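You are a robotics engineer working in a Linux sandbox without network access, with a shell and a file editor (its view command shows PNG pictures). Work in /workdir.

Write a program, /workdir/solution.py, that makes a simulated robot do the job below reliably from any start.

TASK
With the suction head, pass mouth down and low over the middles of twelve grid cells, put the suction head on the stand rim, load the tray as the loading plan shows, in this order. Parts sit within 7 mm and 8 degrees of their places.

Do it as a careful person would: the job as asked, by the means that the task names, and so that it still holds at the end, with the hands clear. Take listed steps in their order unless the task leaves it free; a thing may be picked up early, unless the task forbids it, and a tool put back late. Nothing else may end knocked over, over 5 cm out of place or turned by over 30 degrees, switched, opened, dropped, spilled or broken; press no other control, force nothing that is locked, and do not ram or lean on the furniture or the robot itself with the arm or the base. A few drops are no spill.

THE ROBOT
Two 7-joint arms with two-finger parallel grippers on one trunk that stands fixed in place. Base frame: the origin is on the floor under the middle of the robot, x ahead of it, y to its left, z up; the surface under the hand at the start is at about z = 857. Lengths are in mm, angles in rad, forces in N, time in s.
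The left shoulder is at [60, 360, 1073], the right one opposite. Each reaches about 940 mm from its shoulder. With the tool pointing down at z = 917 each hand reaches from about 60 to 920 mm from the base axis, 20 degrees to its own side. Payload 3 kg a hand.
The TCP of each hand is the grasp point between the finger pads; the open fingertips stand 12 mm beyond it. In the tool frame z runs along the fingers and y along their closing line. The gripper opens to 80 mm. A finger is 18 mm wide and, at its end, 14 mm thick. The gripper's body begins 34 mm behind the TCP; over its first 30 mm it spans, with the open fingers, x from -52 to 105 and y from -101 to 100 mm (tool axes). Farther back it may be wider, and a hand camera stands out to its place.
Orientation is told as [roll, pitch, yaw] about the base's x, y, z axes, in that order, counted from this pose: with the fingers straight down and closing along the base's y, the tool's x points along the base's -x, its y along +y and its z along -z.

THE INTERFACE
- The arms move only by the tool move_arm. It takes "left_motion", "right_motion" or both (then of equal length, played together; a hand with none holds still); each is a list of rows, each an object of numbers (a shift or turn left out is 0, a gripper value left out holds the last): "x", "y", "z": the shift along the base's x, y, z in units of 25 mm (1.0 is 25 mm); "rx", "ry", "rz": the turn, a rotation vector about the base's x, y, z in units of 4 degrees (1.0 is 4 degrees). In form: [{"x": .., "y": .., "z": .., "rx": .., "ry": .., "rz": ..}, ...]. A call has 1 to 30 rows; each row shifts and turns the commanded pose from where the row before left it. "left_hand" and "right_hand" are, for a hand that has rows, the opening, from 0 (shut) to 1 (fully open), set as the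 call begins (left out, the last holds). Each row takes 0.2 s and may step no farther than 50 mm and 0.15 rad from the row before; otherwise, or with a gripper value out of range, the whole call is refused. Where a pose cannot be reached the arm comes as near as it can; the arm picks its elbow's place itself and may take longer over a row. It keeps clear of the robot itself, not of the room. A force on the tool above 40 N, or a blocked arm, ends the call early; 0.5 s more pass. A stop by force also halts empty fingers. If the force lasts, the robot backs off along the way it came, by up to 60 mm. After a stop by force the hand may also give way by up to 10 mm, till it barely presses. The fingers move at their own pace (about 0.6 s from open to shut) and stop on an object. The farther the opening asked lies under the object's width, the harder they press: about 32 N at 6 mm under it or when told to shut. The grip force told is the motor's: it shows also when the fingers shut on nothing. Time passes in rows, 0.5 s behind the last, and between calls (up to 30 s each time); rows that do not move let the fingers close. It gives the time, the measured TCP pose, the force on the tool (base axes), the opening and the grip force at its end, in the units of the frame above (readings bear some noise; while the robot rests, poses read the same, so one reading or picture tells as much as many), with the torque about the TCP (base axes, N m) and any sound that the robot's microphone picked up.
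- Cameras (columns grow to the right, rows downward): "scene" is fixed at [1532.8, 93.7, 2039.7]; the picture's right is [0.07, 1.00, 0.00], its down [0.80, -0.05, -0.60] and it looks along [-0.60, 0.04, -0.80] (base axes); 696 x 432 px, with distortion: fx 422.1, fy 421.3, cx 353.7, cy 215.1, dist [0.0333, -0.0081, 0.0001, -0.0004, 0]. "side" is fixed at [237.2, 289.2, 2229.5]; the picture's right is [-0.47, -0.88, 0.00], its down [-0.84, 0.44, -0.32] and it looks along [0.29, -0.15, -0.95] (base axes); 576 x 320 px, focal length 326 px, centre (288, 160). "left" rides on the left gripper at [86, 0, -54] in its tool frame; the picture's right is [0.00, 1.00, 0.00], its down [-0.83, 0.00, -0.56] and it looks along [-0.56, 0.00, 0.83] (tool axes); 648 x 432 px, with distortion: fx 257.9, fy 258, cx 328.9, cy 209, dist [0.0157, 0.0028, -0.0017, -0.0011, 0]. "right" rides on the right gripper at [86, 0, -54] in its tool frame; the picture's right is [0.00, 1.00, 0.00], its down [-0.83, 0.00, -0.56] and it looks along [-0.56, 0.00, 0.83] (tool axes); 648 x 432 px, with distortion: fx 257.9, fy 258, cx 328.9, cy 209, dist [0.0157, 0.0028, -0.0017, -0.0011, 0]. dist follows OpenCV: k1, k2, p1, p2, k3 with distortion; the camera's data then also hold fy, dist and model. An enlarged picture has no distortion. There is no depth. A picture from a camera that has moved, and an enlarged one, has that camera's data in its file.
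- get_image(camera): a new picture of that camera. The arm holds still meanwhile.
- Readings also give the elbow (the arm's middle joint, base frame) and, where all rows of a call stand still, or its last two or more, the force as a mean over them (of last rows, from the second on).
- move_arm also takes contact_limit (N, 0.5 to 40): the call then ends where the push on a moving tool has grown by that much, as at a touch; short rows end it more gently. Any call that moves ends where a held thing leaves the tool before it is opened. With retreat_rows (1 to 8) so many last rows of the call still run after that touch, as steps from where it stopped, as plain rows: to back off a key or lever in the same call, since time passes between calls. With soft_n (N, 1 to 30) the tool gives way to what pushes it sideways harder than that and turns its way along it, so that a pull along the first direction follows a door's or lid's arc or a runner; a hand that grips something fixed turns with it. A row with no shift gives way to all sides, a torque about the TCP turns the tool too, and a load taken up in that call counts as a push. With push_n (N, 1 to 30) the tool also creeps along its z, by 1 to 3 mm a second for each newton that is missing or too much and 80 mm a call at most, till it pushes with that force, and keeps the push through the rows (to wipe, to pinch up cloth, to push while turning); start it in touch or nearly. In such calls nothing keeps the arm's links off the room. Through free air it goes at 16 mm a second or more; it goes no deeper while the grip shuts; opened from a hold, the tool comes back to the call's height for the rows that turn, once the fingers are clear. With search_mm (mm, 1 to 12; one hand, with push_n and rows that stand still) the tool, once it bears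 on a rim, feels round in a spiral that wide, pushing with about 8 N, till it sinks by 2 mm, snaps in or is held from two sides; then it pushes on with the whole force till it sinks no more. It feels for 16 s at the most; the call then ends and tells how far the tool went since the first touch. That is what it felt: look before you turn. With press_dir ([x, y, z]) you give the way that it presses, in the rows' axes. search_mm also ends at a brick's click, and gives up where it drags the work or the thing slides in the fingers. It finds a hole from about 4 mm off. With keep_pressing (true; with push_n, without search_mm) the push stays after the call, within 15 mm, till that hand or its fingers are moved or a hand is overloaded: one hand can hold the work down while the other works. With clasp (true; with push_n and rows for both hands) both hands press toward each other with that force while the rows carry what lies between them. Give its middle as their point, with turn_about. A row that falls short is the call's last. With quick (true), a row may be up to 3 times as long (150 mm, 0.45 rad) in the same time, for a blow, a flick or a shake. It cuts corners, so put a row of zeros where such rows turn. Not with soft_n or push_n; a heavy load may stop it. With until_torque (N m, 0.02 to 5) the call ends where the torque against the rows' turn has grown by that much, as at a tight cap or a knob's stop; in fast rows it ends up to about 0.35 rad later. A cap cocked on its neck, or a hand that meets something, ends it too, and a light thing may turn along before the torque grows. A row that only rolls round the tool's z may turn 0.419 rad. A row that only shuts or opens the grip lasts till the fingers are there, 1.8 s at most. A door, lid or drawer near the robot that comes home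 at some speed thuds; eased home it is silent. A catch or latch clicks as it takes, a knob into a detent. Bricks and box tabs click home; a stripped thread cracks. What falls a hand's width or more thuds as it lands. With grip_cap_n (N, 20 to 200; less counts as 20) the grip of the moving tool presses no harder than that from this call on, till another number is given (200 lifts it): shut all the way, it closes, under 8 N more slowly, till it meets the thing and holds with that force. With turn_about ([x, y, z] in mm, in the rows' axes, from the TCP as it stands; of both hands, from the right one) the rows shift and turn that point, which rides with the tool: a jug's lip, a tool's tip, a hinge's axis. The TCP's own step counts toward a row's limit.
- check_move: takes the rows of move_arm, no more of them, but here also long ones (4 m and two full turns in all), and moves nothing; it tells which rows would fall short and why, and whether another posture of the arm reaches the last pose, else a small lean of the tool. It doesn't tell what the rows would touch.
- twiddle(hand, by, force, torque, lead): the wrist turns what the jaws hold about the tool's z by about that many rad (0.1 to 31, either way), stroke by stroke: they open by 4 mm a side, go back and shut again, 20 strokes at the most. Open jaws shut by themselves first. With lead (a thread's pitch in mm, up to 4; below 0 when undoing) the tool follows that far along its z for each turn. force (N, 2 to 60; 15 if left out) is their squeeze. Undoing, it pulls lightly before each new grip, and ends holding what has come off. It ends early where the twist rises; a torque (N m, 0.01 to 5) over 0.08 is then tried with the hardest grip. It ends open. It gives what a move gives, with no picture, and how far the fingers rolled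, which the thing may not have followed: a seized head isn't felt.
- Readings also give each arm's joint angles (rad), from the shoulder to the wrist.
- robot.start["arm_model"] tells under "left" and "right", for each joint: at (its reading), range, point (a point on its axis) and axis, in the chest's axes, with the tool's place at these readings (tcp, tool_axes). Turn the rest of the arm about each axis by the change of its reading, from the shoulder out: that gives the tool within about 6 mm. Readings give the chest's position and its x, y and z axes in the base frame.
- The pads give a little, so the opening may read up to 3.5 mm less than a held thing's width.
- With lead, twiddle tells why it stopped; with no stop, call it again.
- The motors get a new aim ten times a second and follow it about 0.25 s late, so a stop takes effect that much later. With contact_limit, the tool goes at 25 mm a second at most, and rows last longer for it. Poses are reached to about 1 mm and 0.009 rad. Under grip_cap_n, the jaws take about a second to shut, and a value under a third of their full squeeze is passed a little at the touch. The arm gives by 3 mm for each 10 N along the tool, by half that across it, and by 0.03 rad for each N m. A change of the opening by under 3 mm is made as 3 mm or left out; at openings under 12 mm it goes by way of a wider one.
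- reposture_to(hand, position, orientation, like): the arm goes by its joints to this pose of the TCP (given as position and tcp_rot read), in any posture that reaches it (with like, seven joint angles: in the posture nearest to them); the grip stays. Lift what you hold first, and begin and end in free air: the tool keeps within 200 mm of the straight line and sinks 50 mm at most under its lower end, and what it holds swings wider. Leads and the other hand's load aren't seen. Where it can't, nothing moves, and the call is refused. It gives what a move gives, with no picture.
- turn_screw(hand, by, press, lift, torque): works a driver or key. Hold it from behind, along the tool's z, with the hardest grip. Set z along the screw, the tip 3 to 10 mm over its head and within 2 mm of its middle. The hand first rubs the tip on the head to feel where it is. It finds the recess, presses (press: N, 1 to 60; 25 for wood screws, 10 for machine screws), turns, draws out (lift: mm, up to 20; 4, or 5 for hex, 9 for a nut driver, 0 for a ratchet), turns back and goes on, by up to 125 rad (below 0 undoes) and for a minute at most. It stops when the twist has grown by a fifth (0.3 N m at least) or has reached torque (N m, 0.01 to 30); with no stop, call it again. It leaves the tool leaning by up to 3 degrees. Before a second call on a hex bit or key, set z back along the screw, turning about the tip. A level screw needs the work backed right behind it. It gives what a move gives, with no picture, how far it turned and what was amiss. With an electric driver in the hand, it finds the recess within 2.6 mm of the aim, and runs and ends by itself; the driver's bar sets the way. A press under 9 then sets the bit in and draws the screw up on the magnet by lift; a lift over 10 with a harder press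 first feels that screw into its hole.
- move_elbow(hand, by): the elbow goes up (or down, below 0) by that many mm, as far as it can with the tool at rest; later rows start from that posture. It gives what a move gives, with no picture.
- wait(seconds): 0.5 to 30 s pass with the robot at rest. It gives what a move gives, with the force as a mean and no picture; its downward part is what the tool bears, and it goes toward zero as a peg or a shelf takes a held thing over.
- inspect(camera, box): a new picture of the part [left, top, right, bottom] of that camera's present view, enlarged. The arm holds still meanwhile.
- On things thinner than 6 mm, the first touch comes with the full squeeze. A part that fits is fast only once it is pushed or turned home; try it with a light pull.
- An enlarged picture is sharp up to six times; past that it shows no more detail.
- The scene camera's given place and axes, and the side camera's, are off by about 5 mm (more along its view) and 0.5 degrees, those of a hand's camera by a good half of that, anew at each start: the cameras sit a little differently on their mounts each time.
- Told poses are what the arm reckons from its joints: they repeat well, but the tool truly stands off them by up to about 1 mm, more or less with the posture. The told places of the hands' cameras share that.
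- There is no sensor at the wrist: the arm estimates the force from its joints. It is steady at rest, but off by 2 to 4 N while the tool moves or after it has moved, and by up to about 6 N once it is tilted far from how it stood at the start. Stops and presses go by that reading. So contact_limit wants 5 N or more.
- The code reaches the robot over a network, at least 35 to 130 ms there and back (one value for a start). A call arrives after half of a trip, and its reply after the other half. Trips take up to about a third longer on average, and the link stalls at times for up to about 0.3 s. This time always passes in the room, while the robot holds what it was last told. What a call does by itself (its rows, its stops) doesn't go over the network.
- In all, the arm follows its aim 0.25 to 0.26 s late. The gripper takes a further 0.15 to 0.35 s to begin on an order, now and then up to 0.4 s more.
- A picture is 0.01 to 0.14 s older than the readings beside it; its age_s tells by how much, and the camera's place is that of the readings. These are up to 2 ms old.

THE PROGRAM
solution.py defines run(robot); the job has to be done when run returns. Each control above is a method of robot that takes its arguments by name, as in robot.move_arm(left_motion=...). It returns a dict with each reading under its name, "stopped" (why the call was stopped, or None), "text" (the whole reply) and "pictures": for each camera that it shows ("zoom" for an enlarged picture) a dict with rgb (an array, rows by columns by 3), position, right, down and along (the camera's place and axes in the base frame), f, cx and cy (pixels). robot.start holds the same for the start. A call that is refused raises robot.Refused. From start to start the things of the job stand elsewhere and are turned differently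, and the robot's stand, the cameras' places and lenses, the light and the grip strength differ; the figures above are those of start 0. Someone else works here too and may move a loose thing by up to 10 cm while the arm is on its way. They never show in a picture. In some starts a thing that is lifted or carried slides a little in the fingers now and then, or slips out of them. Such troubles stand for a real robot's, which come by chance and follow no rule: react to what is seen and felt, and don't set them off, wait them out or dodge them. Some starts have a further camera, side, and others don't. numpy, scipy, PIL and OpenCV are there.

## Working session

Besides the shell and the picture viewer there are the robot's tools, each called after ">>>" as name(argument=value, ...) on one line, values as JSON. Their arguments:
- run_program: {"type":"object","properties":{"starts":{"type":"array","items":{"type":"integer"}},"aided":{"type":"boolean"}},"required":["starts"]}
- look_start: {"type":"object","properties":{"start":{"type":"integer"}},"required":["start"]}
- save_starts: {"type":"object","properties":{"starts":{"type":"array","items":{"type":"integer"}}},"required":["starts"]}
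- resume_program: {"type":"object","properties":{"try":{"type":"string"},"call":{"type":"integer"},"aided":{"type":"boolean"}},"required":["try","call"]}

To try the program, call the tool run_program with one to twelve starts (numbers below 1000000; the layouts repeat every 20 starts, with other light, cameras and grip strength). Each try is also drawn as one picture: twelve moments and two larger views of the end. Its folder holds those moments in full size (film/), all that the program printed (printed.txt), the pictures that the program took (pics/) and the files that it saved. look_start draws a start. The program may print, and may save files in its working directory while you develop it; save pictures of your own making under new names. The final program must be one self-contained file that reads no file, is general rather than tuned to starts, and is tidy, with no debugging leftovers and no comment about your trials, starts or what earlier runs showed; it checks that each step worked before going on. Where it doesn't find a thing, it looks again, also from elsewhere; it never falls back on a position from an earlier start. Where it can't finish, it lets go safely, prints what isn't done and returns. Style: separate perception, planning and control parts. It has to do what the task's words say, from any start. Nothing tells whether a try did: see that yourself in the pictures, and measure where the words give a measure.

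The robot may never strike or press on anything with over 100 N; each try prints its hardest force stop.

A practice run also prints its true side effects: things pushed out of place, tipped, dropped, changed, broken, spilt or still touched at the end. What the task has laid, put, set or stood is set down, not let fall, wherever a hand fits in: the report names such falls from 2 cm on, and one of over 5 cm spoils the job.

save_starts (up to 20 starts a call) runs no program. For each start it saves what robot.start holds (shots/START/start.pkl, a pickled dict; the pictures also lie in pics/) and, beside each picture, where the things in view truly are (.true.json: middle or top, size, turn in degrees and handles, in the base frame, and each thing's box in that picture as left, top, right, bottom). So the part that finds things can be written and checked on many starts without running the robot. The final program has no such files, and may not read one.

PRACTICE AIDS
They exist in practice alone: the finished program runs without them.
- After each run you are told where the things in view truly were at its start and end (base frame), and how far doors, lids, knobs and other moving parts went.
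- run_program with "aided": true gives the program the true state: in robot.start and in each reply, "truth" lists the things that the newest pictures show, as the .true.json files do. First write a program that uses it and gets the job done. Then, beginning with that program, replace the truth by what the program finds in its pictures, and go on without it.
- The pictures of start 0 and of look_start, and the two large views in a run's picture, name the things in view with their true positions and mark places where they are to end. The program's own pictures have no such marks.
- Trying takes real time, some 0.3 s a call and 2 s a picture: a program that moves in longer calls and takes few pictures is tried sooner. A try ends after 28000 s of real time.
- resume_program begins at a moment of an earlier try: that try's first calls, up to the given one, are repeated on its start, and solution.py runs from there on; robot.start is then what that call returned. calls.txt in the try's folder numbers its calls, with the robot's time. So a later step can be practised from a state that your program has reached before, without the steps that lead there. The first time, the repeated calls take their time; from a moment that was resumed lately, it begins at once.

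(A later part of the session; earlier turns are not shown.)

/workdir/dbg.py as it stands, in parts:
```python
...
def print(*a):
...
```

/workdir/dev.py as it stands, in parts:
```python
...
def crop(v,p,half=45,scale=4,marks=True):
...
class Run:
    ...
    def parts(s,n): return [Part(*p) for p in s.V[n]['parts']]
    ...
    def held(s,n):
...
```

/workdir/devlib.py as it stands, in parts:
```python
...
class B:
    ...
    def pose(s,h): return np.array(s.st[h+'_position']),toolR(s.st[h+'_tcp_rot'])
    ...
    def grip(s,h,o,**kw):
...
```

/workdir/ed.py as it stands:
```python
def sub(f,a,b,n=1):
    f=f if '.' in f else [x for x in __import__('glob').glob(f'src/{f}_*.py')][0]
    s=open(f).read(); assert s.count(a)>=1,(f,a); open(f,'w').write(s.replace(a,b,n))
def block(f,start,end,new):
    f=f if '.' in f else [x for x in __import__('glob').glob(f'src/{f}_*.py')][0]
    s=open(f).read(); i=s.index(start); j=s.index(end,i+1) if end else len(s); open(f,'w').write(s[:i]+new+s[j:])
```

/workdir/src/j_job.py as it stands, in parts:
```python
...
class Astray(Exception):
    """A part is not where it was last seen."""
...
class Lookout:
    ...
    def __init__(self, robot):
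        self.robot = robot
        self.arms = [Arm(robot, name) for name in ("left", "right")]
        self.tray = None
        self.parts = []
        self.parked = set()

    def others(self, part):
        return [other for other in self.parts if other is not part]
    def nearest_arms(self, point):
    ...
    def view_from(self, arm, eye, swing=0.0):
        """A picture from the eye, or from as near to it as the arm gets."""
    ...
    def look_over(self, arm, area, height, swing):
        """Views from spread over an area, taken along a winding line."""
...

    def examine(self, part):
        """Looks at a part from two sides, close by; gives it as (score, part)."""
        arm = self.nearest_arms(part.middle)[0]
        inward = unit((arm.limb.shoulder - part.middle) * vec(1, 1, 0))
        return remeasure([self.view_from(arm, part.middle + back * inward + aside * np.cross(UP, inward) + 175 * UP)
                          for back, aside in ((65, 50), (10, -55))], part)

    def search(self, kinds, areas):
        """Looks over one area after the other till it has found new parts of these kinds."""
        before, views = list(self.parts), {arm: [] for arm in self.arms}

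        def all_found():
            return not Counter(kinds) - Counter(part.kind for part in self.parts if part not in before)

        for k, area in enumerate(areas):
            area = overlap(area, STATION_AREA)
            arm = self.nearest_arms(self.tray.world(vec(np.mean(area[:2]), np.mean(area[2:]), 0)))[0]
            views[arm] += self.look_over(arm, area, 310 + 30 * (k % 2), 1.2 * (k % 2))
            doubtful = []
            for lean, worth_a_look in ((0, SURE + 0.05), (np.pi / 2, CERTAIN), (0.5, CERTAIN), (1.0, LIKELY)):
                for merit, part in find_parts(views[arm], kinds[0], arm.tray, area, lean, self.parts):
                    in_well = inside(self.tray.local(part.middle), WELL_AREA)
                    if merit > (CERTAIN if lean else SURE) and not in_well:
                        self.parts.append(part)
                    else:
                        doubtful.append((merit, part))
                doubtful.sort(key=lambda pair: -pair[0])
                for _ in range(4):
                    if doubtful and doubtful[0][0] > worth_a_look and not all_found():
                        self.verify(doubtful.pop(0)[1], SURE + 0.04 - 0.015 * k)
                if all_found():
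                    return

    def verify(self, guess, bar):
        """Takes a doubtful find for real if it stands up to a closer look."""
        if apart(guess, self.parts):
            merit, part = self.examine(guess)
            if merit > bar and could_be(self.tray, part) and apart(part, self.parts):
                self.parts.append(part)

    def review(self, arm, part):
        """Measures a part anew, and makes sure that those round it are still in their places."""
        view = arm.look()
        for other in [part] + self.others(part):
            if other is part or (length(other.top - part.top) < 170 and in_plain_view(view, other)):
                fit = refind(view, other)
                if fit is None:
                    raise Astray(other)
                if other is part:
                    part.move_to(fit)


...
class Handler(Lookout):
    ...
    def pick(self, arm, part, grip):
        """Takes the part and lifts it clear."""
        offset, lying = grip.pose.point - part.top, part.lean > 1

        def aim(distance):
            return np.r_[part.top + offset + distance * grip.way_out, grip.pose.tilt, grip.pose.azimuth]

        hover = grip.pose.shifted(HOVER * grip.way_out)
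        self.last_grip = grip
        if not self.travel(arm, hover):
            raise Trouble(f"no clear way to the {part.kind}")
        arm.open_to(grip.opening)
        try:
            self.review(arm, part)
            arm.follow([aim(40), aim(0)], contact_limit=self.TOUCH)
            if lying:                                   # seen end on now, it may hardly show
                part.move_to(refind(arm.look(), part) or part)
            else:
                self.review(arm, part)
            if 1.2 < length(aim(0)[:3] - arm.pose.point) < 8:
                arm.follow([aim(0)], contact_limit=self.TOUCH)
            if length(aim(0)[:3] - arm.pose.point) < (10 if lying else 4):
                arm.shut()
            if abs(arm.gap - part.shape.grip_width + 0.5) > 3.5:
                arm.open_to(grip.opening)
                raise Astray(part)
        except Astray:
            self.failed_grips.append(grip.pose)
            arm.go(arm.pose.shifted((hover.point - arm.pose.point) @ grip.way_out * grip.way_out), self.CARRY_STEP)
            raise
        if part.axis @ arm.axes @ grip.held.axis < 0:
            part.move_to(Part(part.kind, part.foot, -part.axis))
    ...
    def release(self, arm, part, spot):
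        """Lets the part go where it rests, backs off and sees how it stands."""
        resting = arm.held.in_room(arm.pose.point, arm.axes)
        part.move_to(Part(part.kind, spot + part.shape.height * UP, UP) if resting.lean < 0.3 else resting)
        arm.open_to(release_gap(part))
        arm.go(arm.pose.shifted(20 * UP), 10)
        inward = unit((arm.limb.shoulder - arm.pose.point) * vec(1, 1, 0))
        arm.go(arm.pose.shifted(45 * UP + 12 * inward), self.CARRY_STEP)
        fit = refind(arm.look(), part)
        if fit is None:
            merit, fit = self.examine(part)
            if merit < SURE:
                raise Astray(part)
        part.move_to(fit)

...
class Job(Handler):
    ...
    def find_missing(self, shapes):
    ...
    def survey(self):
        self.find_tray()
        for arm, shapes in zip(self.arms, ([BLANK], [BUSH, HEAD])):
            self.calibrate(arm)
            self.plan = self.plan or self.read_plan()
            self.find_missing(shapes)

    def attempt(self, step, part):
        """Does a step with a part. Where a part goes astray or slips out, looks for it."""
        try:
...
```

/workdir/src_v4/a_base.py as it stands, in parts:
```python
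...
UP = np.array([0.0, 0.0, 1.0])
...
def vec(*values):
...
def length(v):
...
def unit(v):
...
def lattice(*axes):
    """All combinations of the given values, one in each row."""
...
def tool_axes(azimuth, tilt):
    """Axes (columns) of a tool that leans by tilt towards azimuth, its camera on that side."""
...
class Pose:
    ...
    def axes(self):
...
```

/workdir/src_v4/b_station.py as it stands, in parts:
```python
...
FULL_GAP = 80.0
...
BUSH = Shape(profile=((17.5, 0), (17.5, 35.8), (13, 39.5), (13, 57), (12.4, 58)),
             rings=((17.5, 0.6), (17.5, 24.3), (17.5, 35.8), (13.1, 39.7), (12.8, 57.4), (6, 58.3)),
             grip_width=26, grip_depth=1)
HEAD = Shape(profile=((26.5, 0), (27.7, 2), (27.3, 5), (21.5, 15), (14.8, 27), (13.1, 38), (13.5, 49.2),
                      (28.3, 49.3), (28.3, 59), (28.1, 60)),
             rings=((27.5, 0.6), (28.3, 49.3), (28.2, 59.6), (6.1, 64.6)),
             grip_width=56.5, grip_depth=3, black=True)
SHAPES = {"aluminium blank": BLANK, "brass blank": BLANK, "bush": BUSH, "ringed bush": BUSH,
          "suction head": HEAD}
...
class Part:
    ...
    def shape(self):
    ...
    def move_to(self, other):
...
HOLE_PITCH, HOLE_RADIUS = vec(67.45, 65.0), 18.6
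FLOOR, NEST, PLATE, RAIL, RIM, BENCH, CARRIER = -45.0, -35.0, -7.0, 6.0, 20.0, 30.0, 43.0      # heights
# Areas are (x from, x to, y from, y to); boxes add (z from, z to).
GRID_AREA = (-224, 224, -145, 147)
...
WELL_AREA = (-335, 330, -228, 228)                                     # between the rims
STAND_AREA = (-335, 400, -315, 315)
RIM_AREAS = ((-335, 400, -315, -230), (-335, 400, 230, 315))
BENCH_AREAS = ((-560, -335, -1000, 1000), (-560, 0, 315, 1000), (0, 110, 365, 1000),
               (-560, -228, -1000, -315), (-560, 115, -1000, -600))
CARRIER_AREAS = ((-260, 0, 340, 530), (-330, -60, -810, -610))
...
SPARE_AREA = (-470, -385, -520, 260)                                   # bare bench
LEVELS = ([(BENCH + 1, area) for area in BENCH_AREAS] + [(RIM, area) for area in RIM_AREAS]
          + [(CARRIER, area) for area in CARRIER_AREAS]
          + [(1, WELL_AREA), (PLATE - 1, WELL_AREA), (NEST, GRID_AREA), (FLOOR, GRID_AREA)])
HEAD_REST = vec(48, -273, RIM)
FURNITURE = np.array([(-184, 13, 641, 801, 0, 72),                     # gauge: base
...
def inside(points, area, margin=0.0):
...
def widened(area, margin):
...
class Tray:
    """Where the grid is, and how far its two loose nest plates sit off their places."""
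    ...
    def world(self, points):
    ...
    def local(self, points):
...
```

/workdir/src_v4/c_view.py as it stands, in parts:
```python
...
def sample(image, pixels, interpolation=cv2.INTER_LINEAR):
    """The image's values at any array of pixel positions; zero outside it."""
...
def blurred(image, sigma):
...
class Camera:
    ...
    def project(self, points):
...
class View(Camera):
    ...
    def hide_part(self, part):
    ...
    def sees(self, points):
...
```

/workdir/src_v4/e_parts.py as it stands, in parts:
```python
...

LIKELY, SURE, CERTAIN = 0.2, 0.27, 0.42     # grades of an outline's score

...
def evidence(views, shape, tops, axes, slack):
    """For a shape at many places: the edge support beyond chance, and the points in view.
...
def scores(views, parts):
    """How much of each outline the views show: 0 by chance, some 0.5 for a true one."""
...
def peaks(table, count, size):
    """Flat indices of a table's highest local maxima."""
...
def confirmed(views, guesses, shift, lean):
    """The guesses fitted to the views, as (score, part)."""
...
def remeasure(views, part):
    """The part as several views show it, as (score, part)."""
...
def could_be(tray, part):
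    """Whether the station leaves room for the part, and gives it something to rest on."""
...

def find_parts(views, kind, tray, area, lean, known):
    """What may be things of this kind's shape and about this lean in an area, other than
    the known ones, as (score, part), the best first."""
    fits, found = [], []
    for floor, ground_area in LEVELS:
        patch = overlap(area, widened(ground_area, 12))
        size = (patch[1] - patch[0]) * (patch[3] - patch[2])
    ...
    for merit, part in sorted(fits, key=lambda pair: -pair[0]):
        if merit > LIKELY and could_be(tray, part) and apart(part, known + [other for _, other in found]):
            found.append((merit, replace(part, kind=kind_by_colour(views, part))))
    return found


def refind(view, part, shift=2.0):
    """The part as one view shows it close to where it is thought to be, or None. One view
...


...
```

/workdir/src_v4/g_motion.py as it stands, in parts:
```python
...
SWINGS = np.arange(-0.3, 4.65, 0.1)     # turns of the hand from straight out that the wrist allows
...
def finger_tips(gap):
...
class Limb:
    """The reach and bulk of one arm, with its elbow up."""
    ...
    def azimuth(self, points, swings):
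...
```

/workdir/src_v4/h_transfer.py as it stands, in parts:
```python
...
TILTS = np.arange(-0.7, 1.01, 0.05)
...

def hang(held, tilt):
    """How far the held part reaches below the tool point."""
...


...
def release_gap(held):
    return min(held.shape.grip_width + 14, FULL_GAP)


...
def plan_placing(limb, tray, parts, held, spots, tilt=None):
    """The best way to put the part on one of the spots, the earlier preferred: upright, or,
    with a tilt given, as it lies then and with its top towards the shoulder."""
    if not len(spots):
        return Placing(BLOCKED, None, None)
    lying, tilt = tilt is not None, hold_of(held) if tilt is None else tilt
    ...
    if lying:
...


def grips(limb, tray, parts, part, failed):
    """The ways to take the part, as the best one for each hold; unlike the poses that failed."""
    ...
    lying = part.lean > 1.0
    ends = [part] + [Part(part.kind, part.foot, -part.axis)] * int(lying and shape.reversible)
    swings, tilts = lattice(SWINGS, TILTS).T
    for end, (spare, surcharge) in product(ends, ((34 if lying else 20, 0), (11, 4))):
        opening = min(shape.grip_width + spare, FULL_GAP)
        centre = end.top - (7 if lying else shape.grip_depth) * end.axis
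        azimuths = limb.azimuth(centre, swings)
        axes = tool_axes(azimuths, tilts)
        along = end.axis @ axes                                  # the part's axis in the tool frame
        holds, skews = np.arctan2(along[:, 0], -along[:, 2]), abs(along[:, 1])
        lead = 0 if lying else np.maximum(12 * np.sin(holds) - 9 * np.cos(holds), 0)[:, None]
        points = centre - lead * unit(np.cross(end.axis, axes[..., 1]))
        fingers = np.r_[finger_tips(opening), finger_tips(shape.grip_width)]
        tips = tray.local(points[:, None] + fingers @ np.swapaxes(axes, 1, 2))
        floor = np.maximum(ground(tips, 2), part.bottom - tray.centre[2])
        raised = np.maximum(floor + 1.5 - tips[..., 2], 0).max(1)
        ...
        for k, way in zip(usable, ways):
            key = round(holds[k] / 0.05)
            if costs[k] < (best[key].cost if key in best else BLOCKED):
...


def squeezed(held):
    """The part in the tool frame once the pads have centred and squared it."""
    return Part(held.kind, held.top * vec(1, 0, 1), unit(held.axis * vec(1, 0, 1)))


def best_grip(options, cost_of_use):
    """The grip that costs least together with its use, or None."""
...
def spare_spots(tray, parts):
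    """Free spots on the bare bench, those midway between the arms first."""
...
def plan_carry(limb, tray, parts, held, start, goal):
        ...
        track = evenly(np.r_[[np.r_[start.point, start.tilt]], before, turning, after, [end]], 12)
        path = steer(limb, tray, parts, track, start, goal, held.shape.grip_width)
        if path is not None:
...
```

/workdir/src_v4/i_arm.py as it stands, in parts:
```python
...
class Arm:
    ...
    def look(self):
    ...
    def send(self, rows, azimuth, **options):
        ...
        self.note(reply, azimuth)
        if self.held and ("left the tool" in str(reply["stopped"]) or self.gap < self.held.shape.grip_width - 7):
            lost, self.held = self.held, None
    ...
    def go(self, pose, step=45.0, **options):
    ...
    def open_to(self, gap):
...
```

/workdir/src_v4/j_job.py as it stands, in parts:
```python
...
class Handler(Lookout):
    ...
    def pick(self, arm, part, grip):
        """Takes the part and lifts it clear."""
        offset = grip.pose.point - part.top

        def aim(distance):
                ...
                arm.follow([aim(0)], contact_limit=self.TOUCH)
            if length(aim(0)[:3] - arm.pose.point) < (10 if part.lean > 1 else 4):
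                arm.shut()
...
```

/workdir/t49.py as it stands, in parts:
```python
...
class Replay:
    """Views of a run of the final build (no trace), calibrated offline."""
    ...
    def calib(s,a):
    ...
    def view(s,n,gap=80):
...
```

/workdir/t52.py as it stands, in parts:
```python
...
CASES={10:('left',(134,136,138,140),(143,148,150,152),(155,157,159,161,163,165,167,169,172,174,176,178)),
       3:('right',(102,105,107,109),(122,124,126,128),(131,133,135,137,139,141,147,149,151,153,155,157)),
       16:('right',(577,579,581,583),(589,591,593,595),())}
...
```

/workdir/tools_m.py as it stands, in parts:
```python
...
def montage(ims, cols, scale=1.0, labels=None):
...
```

View /workdir/v/a.png

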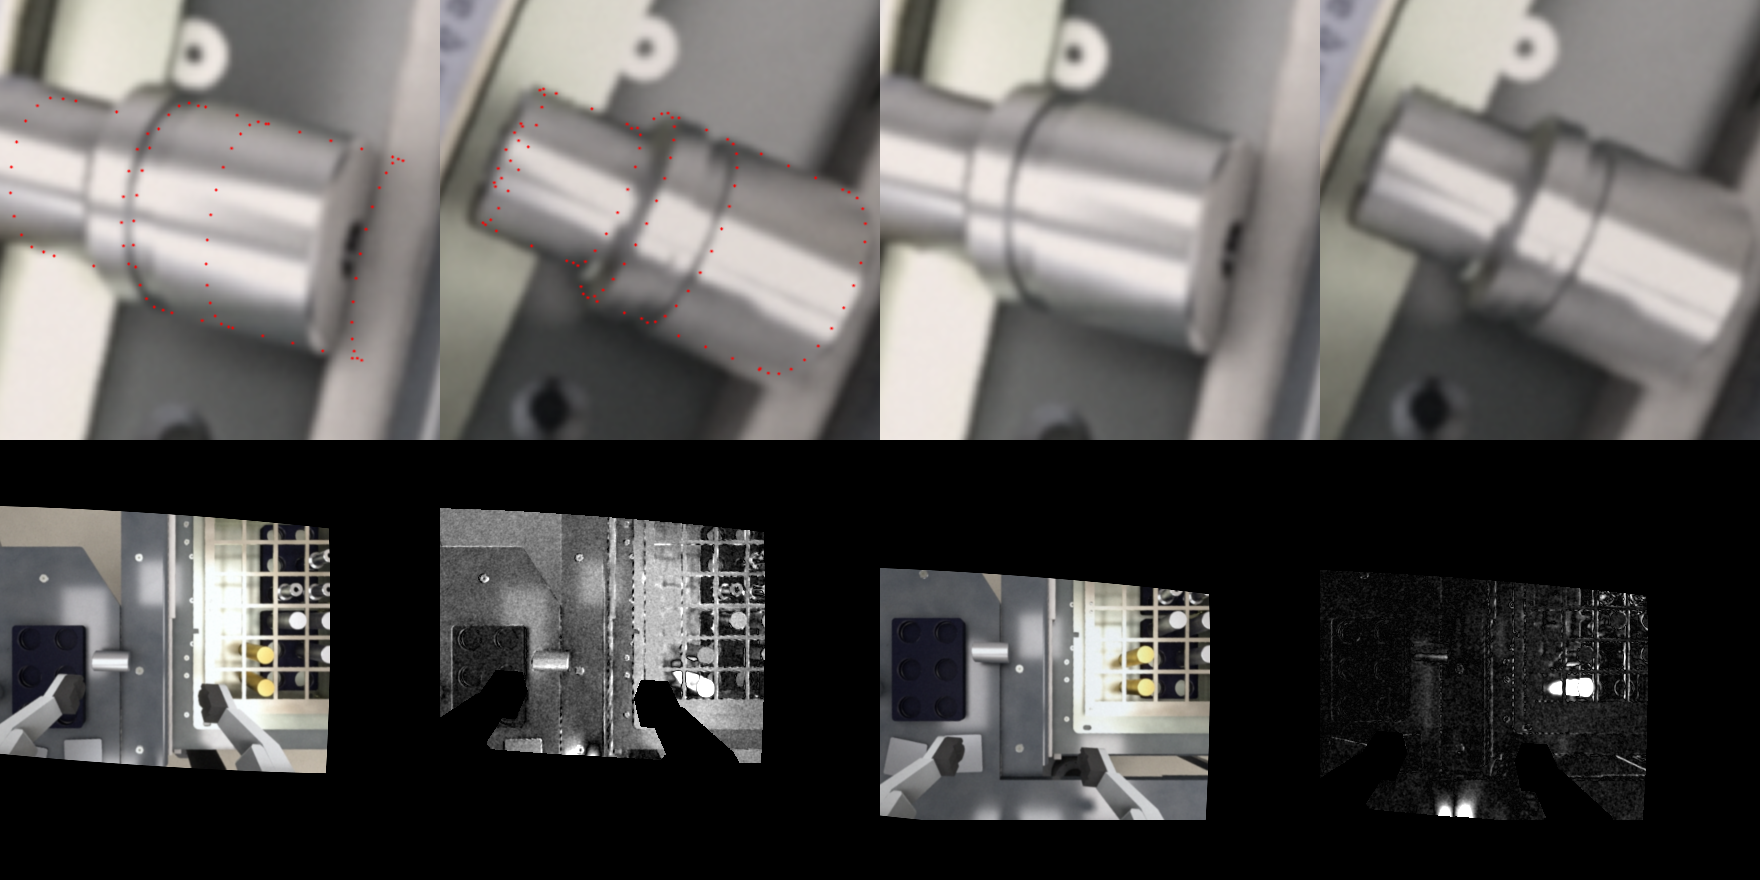

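```bash
cd /workdir && cat > t57.py <<'E'
from t52 import *
R=Replay('runs/026_start16'); m,t=R.calib('right'); vs=[R.view(n) for n in (585,587)]; far=[R.view(n) for n in CASES[16][1]]
G=lattice(np.arange(-116,-104,1.5),np.arange(-190,-165,1.5),np.arange(0,26,1.5))
res=[]
for tilt in (-.2,-.1,0,.1,.2):
  for yaw in (0,.07):
    ax=unit(vec(yaw,1,tilt))@t.axes.T; tops=t.world(G)+29*ax
    tot,cnt=evidence(vs,BUSH,tops,np.broadcast_to(ax,tops.shape),1.0)
    k=tot.argmax(); sc,p=confirmed(vs,[Part('bush',tops[k],ax)],vec(1,1,1),.04)[0]; res.append((sc,p))
    print(tilt,yaw,G[k],round(tot[k]/cnt[k],2),'->',round(sc,2),t.local(p.middle),(p.axis*100).round(),round(p.bottom-t.centre[2],1),[round(float(scores([v],[p])[0]),2) for v in vs+far])
sc,p=max(res,key=lambda x:x[0])
cv2.imwrite('v/a.png',montage([crop(v,p,65,4) for v in vs]+[crop(v,p,32,8) for v in far[:1]],3))
E
timeout 500 python t57.py
```

```text
-0.2 0 [-110. -187.    0.] 0.21 -> 0.17 [-110.1 -186.5   -2.8] [  4.  99. -16.] -24.7 [0.21, 0.1, -0.03, -0.01, -0.04, 0.04]
-0.2 0.07 [-110. -187.    0.] 0.21 -> 0.17 [-110.1 -186.5   -2.8] [  5.  99. -16.] -24.6 [0.21, 0.1, -0.03, -0.01, -0.04, 0.04]
-0.1 0 [-111.5 -181.     1.5] 0.22 -> 0.19 [-110.7 -181.1    1.9] [  3. 100.  -6.] -17.4 [0.11, 0.26, 0.01, 0.24, 0.17, 0.02]
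-0.1 0.07 [-110. -181.    0.] 0.21 -> 0.19 [-110.7 -181.1    1.9] [  3. 100.  -7.] -17.5 [0.11, 0.26, 0.01, 0.24, 0.17, 0.02]
0 0 [-110.  -179.5    0. ] 0.22 -> 0.21 [-110.5 -179.2    2.2] [  0. 100.   9.] -18.0 [0.13, 0.25, 0.03, 0.19, 0.03, 0.05]
0 0.07 [-110.  -181.     1.5] 0.19 -> 0.17 [-110.5 -180.8    0.8] [  3. 100.  -8.] -19.0 [0.09, 0.23, 0.02, 0.25, 0.18, 0.03]
0.1 0 [-110.  -179.5    3. ] 0.24 -> 0.22 [-110.5 -179.1    2.2] [-0. 99. 10.] -18.1 [0.14, 0.26, 0.03, 0.19, 0.02, 0.04]
0.1 0.07 [-111.5 -179.5    4.5] 0.18 -> 0.22 [-110.5 -179.1    2.2] [-0. 99. 10.] -18.1 [0.14, 0.26, 0.03, 0.19, 0.02, 0.04]
0.2 0 [-110. -178.    0.] 0.19 -> 0.22 [-110.5 -179.1    2.2] [-0. 99. 11.] -18.3 [0.14, 0.25, 0.03, 0.19, 0.01, 0.04]
0.2 0.07 [-111.5 -181.     7.5] 0.17 -> 0.16 [-110.9 -181.7    4.9] [ 2. 97. 24.] -19.0 [0.14, 0.15, 0.14, 0.16, 0.12, -0.02]
```

View /workdir/v/a.png

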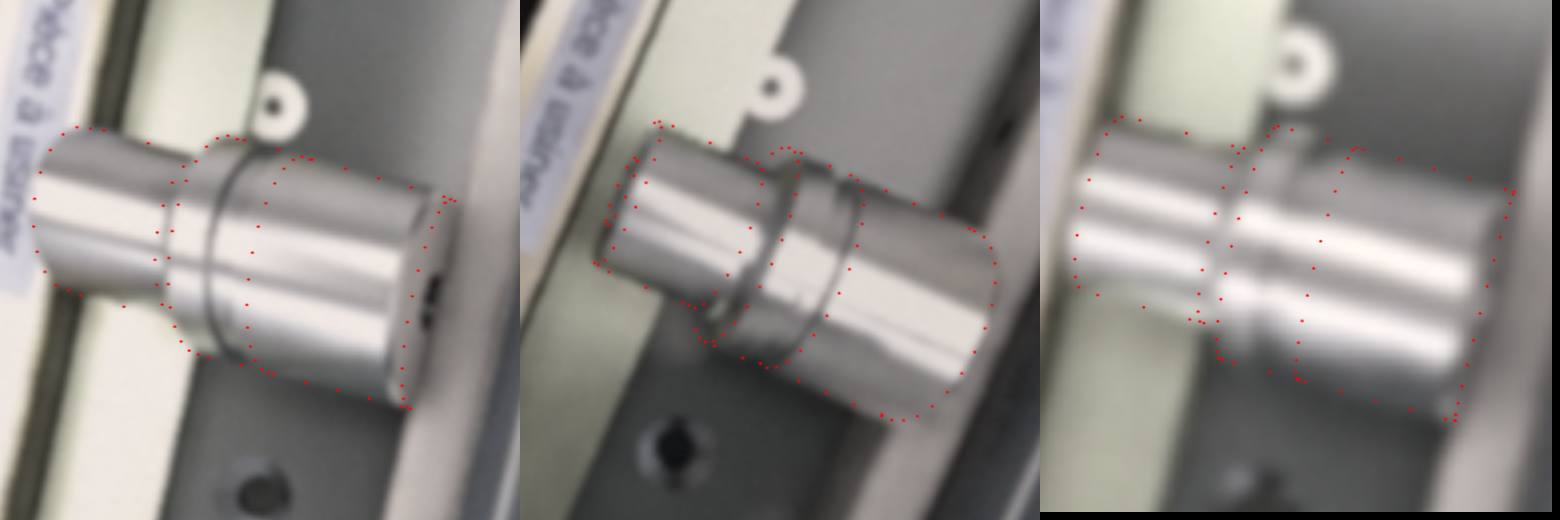

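```bash
cd /workdir && cat > t58.py <<'E'
from t52 import *
for s,(a,v1,v2,v3) in CASES.items():
    R=Replay(f'runs/026_start{s}'); m,t=R.calib(a); vs=[R.view(n) for n in v1+v2]
    for name,(x,y) in (('holes',(-130,-180) if s!=16 else (-150,-180)),('flange',(-190,-155)),('left holes',(-130,180)),('front',(-270,0))):
        res=[]
        zs=np.arange(-30,6,1.)
        for z in zs:
            P=t.world(lattice(np.arange(-22,23,.8)+x,np.arange(-10,11,.8)+y,(z,)))
            S=[]
            for v in vs:
                if v.sees(P).all():
                    g=v.rgb.mean(-1); g=sample(g-blurred(g,4),v.project(P)); S.append((g-g.mean())/g.std())
            res.append(np.mean(S,0).var() if len(S)>2 else 0)
        print(s,name,len(S),zs[np.argmax(res)],round(max(res),2))
E
timeout 500 python t58.py; cat src/a_base.py
```

```text
10 holes 5 -13.0 0.65
10 flange 6 -9.0 0.82
10 left holes 3 -10.0 0.92
10 front 4 -8.0 0.97
3 holes 8 -15.0 0.63
3 flange 7 -7.0 0.8
3 left holes 3 3.0 0.55
3 front 3 -7.0 0.89
16 holes 8 0.0 0.36
16 flange 6 -10.0 0.89
16 left holes 2 -13.0 0.97
16 front 3 -10.0 0.96
"""Sweeps a cell grid with a suction head, then loads the tray after its plan.

Lengths are in mm and angles in rad, in the robot's base frame unless said otherwise.
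"""
from collections import Counter
from contextlib import suppress
from dataclasses import dataclass, replace
from itertools import product

import cv2
import numpy as np
from scipy import ndimage, sparse
from scipy.sparse.csgraph import dijkstra
from scipy.spatial.transform import Rotation

UP = np.array([0.0, 0.0, 1.0])


class Trouble(Exception):
    """A step could not be done."""


# =============================================================================
# Geometry
# =============================================================================

def vec(*values):
    return np.array(values, float)


def length(v):
    return np.linalg.norm(v, axis=-1)


def unit(v):
    return v / np.maximum(length(v), 1e-9)[..., None]


def dot(a, b):
    return (a * b).sum(-1)


def turn(rotvec):
    return Rotation.from_rotvec(rotvec).as_matrix()


def level(azimuth):
    """The horizontal unit vector with this bearing."""
    return np.stack([np.cos(azimuth), np.sin(azimuth), np.zeros_like(azimuth)], -1)


def bearing(v):
    return np.arctan2(v[..., 1], v[..., 0])


def crosswise(axes):
    """Two unit vectors square to each axis and to each other."""
    first = unit(np.cross(axes, vec(0.62, 0.45, 0.64)))
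    return first, np.cross(axes, first)


def lattice(*axes):
    """All combinations of the given values, one in each row."""
    return np.stack(np.meshgrid(*axes, indexing="ij"), -1).reshape(-1, len(axes)).astype(float)


def at_height(point, z):
    return vec(point[0], point[1], z)


def tool_axes(azimuth, tilt):
    """Axes (columns) of a tool that leans by tilt towards azimuth, its camera on that side."""
    azimuth, tilt = np.broadcast_arrays(np.asarray(azimuth, float), np.asarray(tilt, float))
    ahead, cos, sin = level(azimuth), np.cos(tilt)[..., None], np.sin(tilt)[..., None]
    return np.stack([cos * ahead + sin * UP, np.cross(ahead, UP), sin * ahead - cos * UP], -1)


@dataclass
class Pose:
    """A tool pose with a level closing line. The azimuth runs on past a full turn."""
    point: np.ndarray
    azimuth: float
    tilt: float

    @property
    def axes(self):
        return tool_axes(self.azimuth, self.tilt)

    def shifted(self, by):
        return replace(self, point=self.point + by)
```

```bash
cd /workdir && cat > t59.py <<'E'
from dev import *
limbs=[Limb(1,vec(60,360,1073)),Limb(-1,vec(60,-360,1073))]
for gy in (0,150,-198):
  t=Tray(vec(802,gy,840),0.0,np.zeros((2,2)))
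  head=Part('suction head',t.world(HEAD_REST+60*UP),UP)
  for kind in ('bush','aluminium blank'):
    for name,c,ax in (('propped',(-84,-190,10),(.05,-.92,.38)),('along+',(-46,-177,4),(1,.05,0)),('along-',(-46,-177,4),(-1,0,0)),('by rail',(-100,-187,4),(1,0,0)),('across',(-110,-179,3),(0,1,.1)),('diag',(-110,-181,4),(.7,.7,0)),('left along',(-100,183,4),(1,0,0)),('left by rail',(-100,187,4),(-1,0,0)),('front',(-270,50,9),(0,1,0))):
        ax=unit(vec(*ax)); p=Part(kind,t.world(vec(*c))+SHAPES[kind].height/2*ax,ax); out=[]
        for l in limbs:
            G=grips(l,t,[head],p,[]) if length(p.top-l.shoulder)<970 else []
            up=best_grip(G,lambda g:plan_placing(l,t,[head],g.held,spare_spots(t,[head])).cost)
            out.append(f'{len(G):2d} '+(f'up c{up.cost:.0f} z{t.local(up.pose.point)[2]:.0f} o{up.opening:.0f}' if up else '-'))
        print(gy,kind[:4],name,out)
E
timeout 560 python t59.py
```

```text
0 bush propped [' 3 -', '21 up c6 z20 o60']
0 bush along+ [' 0 -', ' 0 -']
0 bush along- [' 0 -', ' 0 -']
0 bush by rail [' 0 -', ' 0 -']
0 bush across [' 8 up c9 z9 o60', '26 up c9 z9 o60']
0 bush diag [' 0 -', '19 up c22 z9 o60']
0 bush left along [' 0 -', ' 0 -']
0 bush left by rail [' 0 -', ' 0 -']
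0 bush front ['15 up c8 z9 o37', '15 up c17 z14 o37']
0 alum propped [' 7 -', '32 up c5 z20 o69']
0 alum along+ [' 0 -', ' 0 -']
0 alum along- [' 0 -', ' 0 -']
0 alum by rail [' 0 -', ' 0 -']
0 alum across [' 9 up c9 z9 o69', '28 up c9 z9 o69']
0 alum diag [' 0 -', '17 up c24 z9 o69']
0 alum left along [' 0 -', ' 0 -']
0 alum left by rail [' 0 -', ' 0 -']
0 alum front [' 0 -', ' 0 -']
150 bush propped ['17 up c10 z20 o60', '18 up c6 z20 o60']
150 bush along+ [' 0 -', ' 0 -']
150 bush along- [' 0 -', ' 0 -']
150 bush by rail [' 0 -', ' 0 -']
150 bush across ['15 up c7 z6 o60', '21 up c10 z9 o60']
150 bush diag ['19 up c20 z9 o37', '16 up c29 z9 o60']
150 bush left along [' 0 -', ' 0 -']
150 bush left by rail [' 0 -', ' 0 -']
150 bush front ['17 up c9 z9 o37', '13 up c31 z18 o60']
150 alum propped ['23 up c9 z20 o69', '31 up c5 z20 o69']
150 alum along+ [' 0 -', ' 0 -']
150 alum along- [' 0 -', ' 0 -']
150 alum by rail [' 0 -', ' 0 -']
150 alum across ['15 up c7 z7 o69', '21 up c10 z9 o69']
150 alum diag ['16 up c23 z9 o69', ' 9 up c29 z9 o69']
150 alum left along [' 0 -', ' 0 -']
150 alum left by rail [' 0 -', ' 0 -']
150 alum front [' 0 -', ' 0 -']
-198 bush propped [' 0 -', '43 up c6 z20 o60']
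-198 bush along+ [' 0 -', ' 0 -']
-198 bush along- [' 0 -', ' 0 -']
-198 bush by rail [' 0 -', ' 0 -']
-198 bush across [' 0 -', '34 up c9 z9 o60']
-198 bush diag [' 0 -', '20 up c19 z9 o37']
-198 bush left along [' 0 -', ' 0 -']
-198 bush left by rail [' 0 -', ' 0 -']
-198 bush front ['15 up c9 z9 o37', '15 up c17 z14 o37']
-198 alum propped [' 0 -', '43 up c5 z20 o69']
-198 alum along+ [' 0 -', ' 0 -']
-198 alum along- [' 0 -', ' 0 -']
-198 alum by rail [' 0 -', ' 0 -']
-198 alum across [' 0 -', '33 up c9 z9 o69']
-198 alum diag [' 0 -', '17 up c23 z9 o69']
-198 alum left along [' 0 -', ' 0 -']
-198 alum left by rail [' 0 -', ' 0 -']
-198 alum front [' 0 -', ' 0 -']
```

```bash
cd /workdir && python - <<'E'
from ed import *
# station
sub('b','''FLOOR, NEST, PLATE, RAIL, RIM, BENCH, CARRIER = -45.0, -35.0, -7.0, 6.0, 20.0, 30.0, 43.0      # heights
''','''FLOOR, NEST, GUTTER, PLATE = -45.0, -35.0, -13.0, -7.0                 # heights
RAIL, RIM, BENCH, CARRIER = 6.0, 20.0, 30.0, 43.0
''')
sub('b','''LEVELS = ([(BENCH + 1, area) for area in BENCH_AREAS] + [(RIM, area) for area in RIM_AREAS]
          + [(CARRIER, area) for area in CARRIER_AREAS]
          + [(1, WELL_AREA), (PLATE - 1, WELL_AREA), (NEST, GRID_AREA), (FLOOR, GRID_AREA)])
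''','''OPEN_LEVELS = ([(BENCH + 1, area) for area in BENCH_AREAS] + [(RIM, area) for area in RIM_AREAS]
               + [(CARRIER, area) for area in CARRIER_AREAS])
LEVELS = OPEN_LEVELS + [(1, WELL_AREA), (GUTTER + 2, WELL_AREA), (NEST, GRID_AREA), (FLOOR, GRID_AREA)]
''')
# perception
sub('e','''LIKELY, SURE, CERTAIN = 0.2, 0.27, 0.42     # grades of an outline's score''',
 '''FAINT, LIKELY, SURE, CERTAIN = 0.12, 0.2, 0.27, 0.42     # grades of an outline's score''')
sub('e','''def find_parts(views, kind, tray, area, lean, known):''','''def find_parts(views, kind, tray, area, lean, known, levels=LEVELS, bar=LIKELY):''')
sub('e','''    for floor, ground_area in LEVELS:
        patch''','''    for floor, ground_area in levels:
        patch''')
sub('e','''        if merit > LIKELY and could_be(''','''        if merit > bar and could_be(''')
sub('e','''def refind(view, part, shift=2.0):''','''def changed_spots(earlier, later, tray, step=2.0):
    """Where the stand differs most between two sets of views from the same places, as
    (strength from 0 to 1, point)."""
    xs, ys = np.arange(*STAND_AREA[:2], step), np.arange(*STAND_AREA[2:], step)
    points = tray.world(lattice(xs, ys, (12,))).reshape(len(xs), len(ys), 3)
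    total, weight = 0.0, 0.5
    for pair in zip(earlier, later):
        shown = pair[0].sees(points) & pair[1].sees(points)
        if shown.any() and length(pair[0].origin - pair[1].origin) < 10:
            old, new = (sample(blurred(view.rgb, 1.0), view.project(points)) + 25 for view in pair)
            new = np.interp(new, *(np.percentile(image[shown], np.arange(0, 101, 5)) for image in (new, old)))
            excess = np.maximum(new / cv2.dilate(old, None), cv2.erode(old, None) / new).max(-1)
            total, weight = total + shown * np.clip((excess - 1.04) / 0.1, 0, 1), weight + shown
    change = blurred(total / weight + np.zeros(points.shape[:2]), 9 / step)
    return [(change.flat[k], points.reshape(-1, 3)[k]) for k in peaks(change, 3, int(70 / step))]


def refind(view, part, shift=2.0):''')
# planning
sub('h','''def hang(held, tilt):''','''def endwise(held):
    """Whether the held part has its two ends on the pads."""
    return abs(held.axis[1]) > 0.7


def span(held):
    """The held part's width between the pads."""
    return held.shape.height if endwise(held) else held.shape.grip_width


def hang(held, tilt):''')
sub('h','''    return min(held.shape.grip_width + 14, FULL_GAP)''','''    return min(span(held) + 14, FULL_GAP)''')
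sub('h','''    if not len(spots):
        return Placing''','''    if not len(spots) or (endwise(held) and tilt is None):
        return Placing''')
sub('h','''    ends = [part] + [Part(part.kind, part.foot, -part.axis)] * int(lying and shape.reversible)
    swings, tilts = lattice(SWINGS, TILTS).T
    for end, (spare, surcharge) in product(ends, ((34 if lying else 20, 0), (11, 4))):
        opening = min(shape.grip_width + spare, FULL_GAP)
        centre = end.top - (7 if lying else shape.grip_depth) * end.axis
        azimuths = limb.azimuth(centre, swings)
        axes = tool_axes(azimuths, tilts)
        along = end.axis @ axes                                  # the part's axis in the tool frame
        holds, skews = np.arctan2(along[:, 0], -along[:, 2]), abs(along[:, 1])
''','''    ends = [part] + [Part(part.kind, part.foot, -part.axis)] * int(lying and shape.reversible)
    manners = [(end, False, *room) for end in ends for room in ((34 if lying else 20, 0), (11, 4))]
    manners += [(part, True, 18, 6)] * int(lying and shape is not HEAD)
    swings, tilts = lattice(SWINGS, TILTS).T
    for end, by_ends, spare, surcharge in manners:
        width = shape.height if by_ends else shape.grip_width
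        opening = min(width + spare, FULL_GAP)
        centre = end.middle if by_ends else end.top - (7 if lying else shape.grip_depth) * end.axis
        azimuths = limb.azimuth(centre, swings)
        axes = tool_axes(azimuths, tilts)
        along = end.axis @ axes                                  # the part's axis in the tool frame
        holds = tilts if by_ends else np.arctan2(along[:, 0], -along[:, 2])
        skews = length(along[:, ::2]) if by_ends else abs(along[:, 1])
''')
sub('h','''finger_tips(opening), finger_tips(shape.grip_width)]''','''finger_tips(opening), finger_tips(width)]''')
sub('h','''            key = round(holds[k] / 0.05)''','''            key = by_ends, round(holds[k] / 0.05)''')
sub('h','''    return Part(held.kind, held.top * vec(1, 0, 1), unit(held.axis * vec(1, 0, 1)))
''','''    if endwise(held):
        axis = vec(0, np.sign(held.axis[1]), 0)
        return Part(held.kind, held.middle * vec(1, 0, 1) + held.shape.height / 2 * axis, axis)
    return Part(held.kind, held.top * vec(1, 0, 1), unit(held.axis * vec(1, 0, 1)))
''')
sub('h','''start, goal, held.shape.grip_width)''','''start, goal, span(held))''')
sub('i','''self.gap < self.held.shape.grip_width - 7''','''self.gap < span(self.held) - 7''')
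# control
sub('j','''        self.parts = []
        self.parked = set()
''','''        self.parts = []
        self.parked = set()
        self.stand_arm, self.stand_views = None, []      # how the stand looked before any part was moved
''')
sub('j','''    def examine(self, part):
        """Looks at a part from two sides, close by; gives it as (score, part)."""
        arm = self.nearest_arms(part.middle)[0]
        inward = unit((arm.limb.shoulder - part.middle) * vec(1, 1, 0))
        return remeasure([self.view_from(arm, part.middle + back * inward + aside * np.cross(UP, inward) + 175 * UP)
                          for back, aside in ((65, 50), (10, -55))], part)
''','''    def look_at_stand(self):
        """Views of the stand, from the same places each time, with the known parts masked."""
        self.stand_arm = self.stand_arm or self.nearest_arms(self.tray.centre)[0]
        views = self.look_over(self.stand_arm, (-290, 130, -210, 210), 330, 0)
        for view, part in product(views, self.parts):
            if inside(self.tray.local(part.middle), STAND_AREA, -80):
                view.hide_part(part)
        return views

    def look_round(self, point, eyes=((65, 50), (10, -55))):
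        """Close views of a point; the eyes are given as (towards the shoulder, aside)."""
        arm = self.nearest_arms(point)[0]
        inward = unit((arm.limb.shoulder - point) * vec(1, 1, 0))
        return [self.view_from(arm, point + back * inward + aside * np.cross(UP, inward) + 175 * UP)
                for back, aside in eyes]

    def examine(self, part):
        """Looks at a part from two sides, close by; gives it as (score, part)."""
        return remeasure(self.look_round(part.middle), part)
''')
sub('j','''        """Looks over one area after the other till it has found new parts of these kinds."""''',
'''        """Looks over one area after the other till it has found new parts of these kinds. The
        crowded well is searched in the first area only, and after that by what has changed."""''')
sub('j','''        for k, area in enumerate(areas):
            area = overlap''','''        for k, area in enumerate(areas):
            if k == 1 and self.stand_views:
                self.search_changes(kinds[0])
                if all_found():
                    return
            area = overlap''')
sub('j','''                for merit, part in find_parts(views[arm], kinds[0], arm.tray, area, lean, self.parts):''',
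'''                for merit, part in find_parts(views[arm], kinds[0], arm.tray, area, lean, self.parts,
                                              OPEN_LEVELS if k else LEVELS):''')
sub('j','''    def verify(self, guess, bar):''','''    def search_changes(self, kind):
        """Looks for a part where the stand has changed; there even a faint outline will do."""
        finds = []
        for strength, spot in changed_spots(self.stand_views, self.look_at_stand(), self.tray):
            if strength > 0.25:
                views = self.look_round(spot, ((70, 50), (55, -65), (-15, 0)))
                x, y, _ = self.tray.local(spot)
                for lean in (0, 0.5, 1.0, np.pi / 2):
                    finds += find_parts(views, kind, views[0].tray, widened((x, x, y, y), 26), lean, self.parts,
                                        bar=FAINT)
        if finds:
            self.parts.append(max(finds, key=lambda pair: pair[0])[1])

    def verify(self, guess, bar):''')
sub('j','''        """Measures a part anew, and makes sure that those round it are still in their places."""''',
'''        """Measures a part anew, and makes sure that those round it are still in their places.
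        A fallen part may hardly show, and is left to the fingers to find."""''')
sub('j','''                if fit is None:
                    raise Astray(other)
                if other is part:
                    part.move_to(fit)
''','''                if fit is None and other.lean < 1:
                    raise Astray(other)
                if fit and other is part:
                    part.move_to(fit)
''')
sub('j','''            if lying:                                   # seen end on now, it may hardly show
                part.move_to(refind(arm.look(), part) or part)
            else:
                self.review(arm, part)
''','''            self.review(arm, part)
''')
sub('j','''        offset, lying = grip.pose.point - part.top, part.lean > 1
''','''        offset = grip.pose.point - part.top
''')
sub('j','''(10 if lying else 4)''','''(10 if part.lean > 1 else 4)''')
sub('j','''abs(arm.gap - part.shape.grip_width + 0.5)''','''abs(arm.gap - span(grip.held) + 0.5)''')
sub('j','''        arm.open_to(release_gap(part))
        arm.go(''','''        arm.open_to(release_gap(arm.held))
        arm.go(''')
sub('j','''                        arm.open_to(release_gap(part))''','''                        arm.open_to(release_gap(arm.held))''')
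sub('j','''            self.find_missing(shapes)

''','''            self.find_missing(shapes)
        self.stand_views = self.look_at_stand()

''')
E
grep -n "grip_width\|release_gap" src/*.py | grep -v "^src/b_"; sed -i "s/out.append(f'{len(G):2d} '+(f'up/lay=best_grip(G,lambda g:plan_placing(l,t,[head],g.held,spare_spots(t,[head]),g.pose.tilt).cost)\n            out.append(f'{len(G):2d} '+(f'lay c{lay.cost:.0f} e{int(endwise(lay.held))} t{lay.pose.tilt:.1f} z{t.local(lay.pose.point)[2]:.0f} ' if lay else '')+(f'up/; s/for gy in (0,150,-198)/for gy in (0,-198)/" t59.py; timeout 550 python t59.py
```

```text
src/h_transfer.py:38:    return held.shape.height if endwise(held) else held.shape.grip_width
src/h_transfer.py:51:def release_gap(held):
src/h_transfer.py:60:    return pose_costs(limb, tray, parts, points, azimuths, tilt, release_gap(held), berth=20), azimuths
src/h_transfer.py:87:        width = shape.height if by_ends else shape.grip_width
src/j_job.py:303:        arm.open_to(release_gap(arm.held))
src/j_job.py:398:                        arm.open_to(release_gap(arm.held))
0 bush propped [' 3 lay c20 e0 t-0.5 z27 -', '21 lay c6 e0 t0.1 z19 up c6 z20 o60']
0 bush along+ [' 0 -', '21 lay c14 e1 t0.0 z6 -']
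0 bush along- [' 0 -', '21 lay c14 e1 t0.0 z6 -']
0 bush by rail [' 2 lay c20 e1 t-0.3 z9 -', '21 lay c15 e1 t0.0 z6 -']
0 bush across [' 8 lay c11 e0 t-0.2 z8 up c9 z9 o60', '26 lay c9 e0 t0.0 z6 up c9 z9 o60']
0 bush diag [' 0 -', '19 lay c22 e0 t-0.2 z11 up c22 z9 o60']
0 bush left along ['21 lay c15 e1 t0.0 z6 -', ' 3 lay c19 e1 t-0.3 z9 -']
0 bush left by rail ['21 lay c14 e1 t0.0 z6 -', ' 2 lay c19 e1 t-0.3 z9 -']
0 bush front ['40 lay c10 e1 t0.4 z9 up c8 z9 o37', '40 lay c10 e1 t0.4 z9 up c17 z14 o37']
0 alum propped [' 7 lay c19 e0 t-0.5 z27 -', '32 lay c6 e0 t0.0 z20 up c5 z20 o69']
0 alum along+ [' 0 -', '21 lay c14 e1 t0.0 z6 -']
0 alum along- [' 0 -', '21 lay c14 e1 t0.0 z6 -']
0 alum by rail [' 2 lay c20 e1 t-0.3 z9 -', '21 lay c15 e1 t0.0 z6 -']
0 alum across [' 9 lay c10 e0 t-0.2 z8 up c9 z9 o69', '28 lay c10 e0 t0.1 z7 up c9 z9 o69']
0 alum diag [' 0 -', '17 lay c25 e0 t-0.2 z11 up c24 z9 o69']
0 alum left along ['21 lay c15 e1 t0.0 z6 -', ' 3 lay c19 e1 t-0.3 z9 -']
0 alum left by rail ['21 lay c14 e1 t0.0 z6 -', ' 2 lay c19 e1 t-0.3 z9 -']
0 alum front ['25 lay c10 e1 t0.4 z9 -', '25 lay c10 e1 t0.4 z9 -']
-198 bush propped [' 0 -', '43 lay c6 e0 t0.1 z19 up c6 z20 o60']
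-198 bush along+ [' 0 -', '25 lay c14 e1 t0.0 z6 -']
-198 bush along- [' 0 -', '25 lay c14 e1 t0.0 z6 -']
-198 bush by rail [' 0 -', '23 lay c14 e1 t0.0 z6 -']
-198 bush across [' 0 -', '34 lay c9 e0 t0.0 z6 up c9 z9 o60']
-198 bush diag [' 0 -', '20 lay c22 e0 t-0.2 z11 up c19 z9 o37']
-198 bush left along ['21 lay c14 e1 t0.0 z6 -', '19 lay c15 e1 t0.0 z6 -']
-198 bush left by rail ['19 lay c13 e1 t0.0 z6 -', '19 lay c14 e1 t0.0 z6 -']
-198 bush front ['40 lay c10 e1 t0.4 z9 up c9 z9 o37', '40 lay c10 e1 t0.4 z9 up c17 z14 o37']
-198 alum propped [' 0 -', '43 lay c6 e0 t0.0 z20 up c5 z20 o69']
-198 alum along+ [' 0 -', '25 lay c14 e1 t0.0 z6 -']
-198 alum along- [' 0 -', '25 lay c14 e1 t0.0 z6 -']
-198 alum by rail [' 0 -', '22 lay c14 e1 t0.0 z6 -']
-198 alum across [' 0 -', '33 lay c10 e0 t0.1 z7 up c9 z9 o69']
-198 alum diag [' 0 -', '17 lay c25 e0 t-0.2 z11 up c23 z9 o69']
-198 alum left along ['21 lay c14 e1 t0.0 z6 -', '19 lay c15 e1 t0.0 z6 -']
-198 alum left by rail ['19 lay c13 e1 t0.0 z6 -', '19 lay c14 e1 t0.0 z6 -']
-198 alum front ['25 lay c10 e1 t0.4 z9 -', '25 lay c10 e1 t0.4 z9 -']
```

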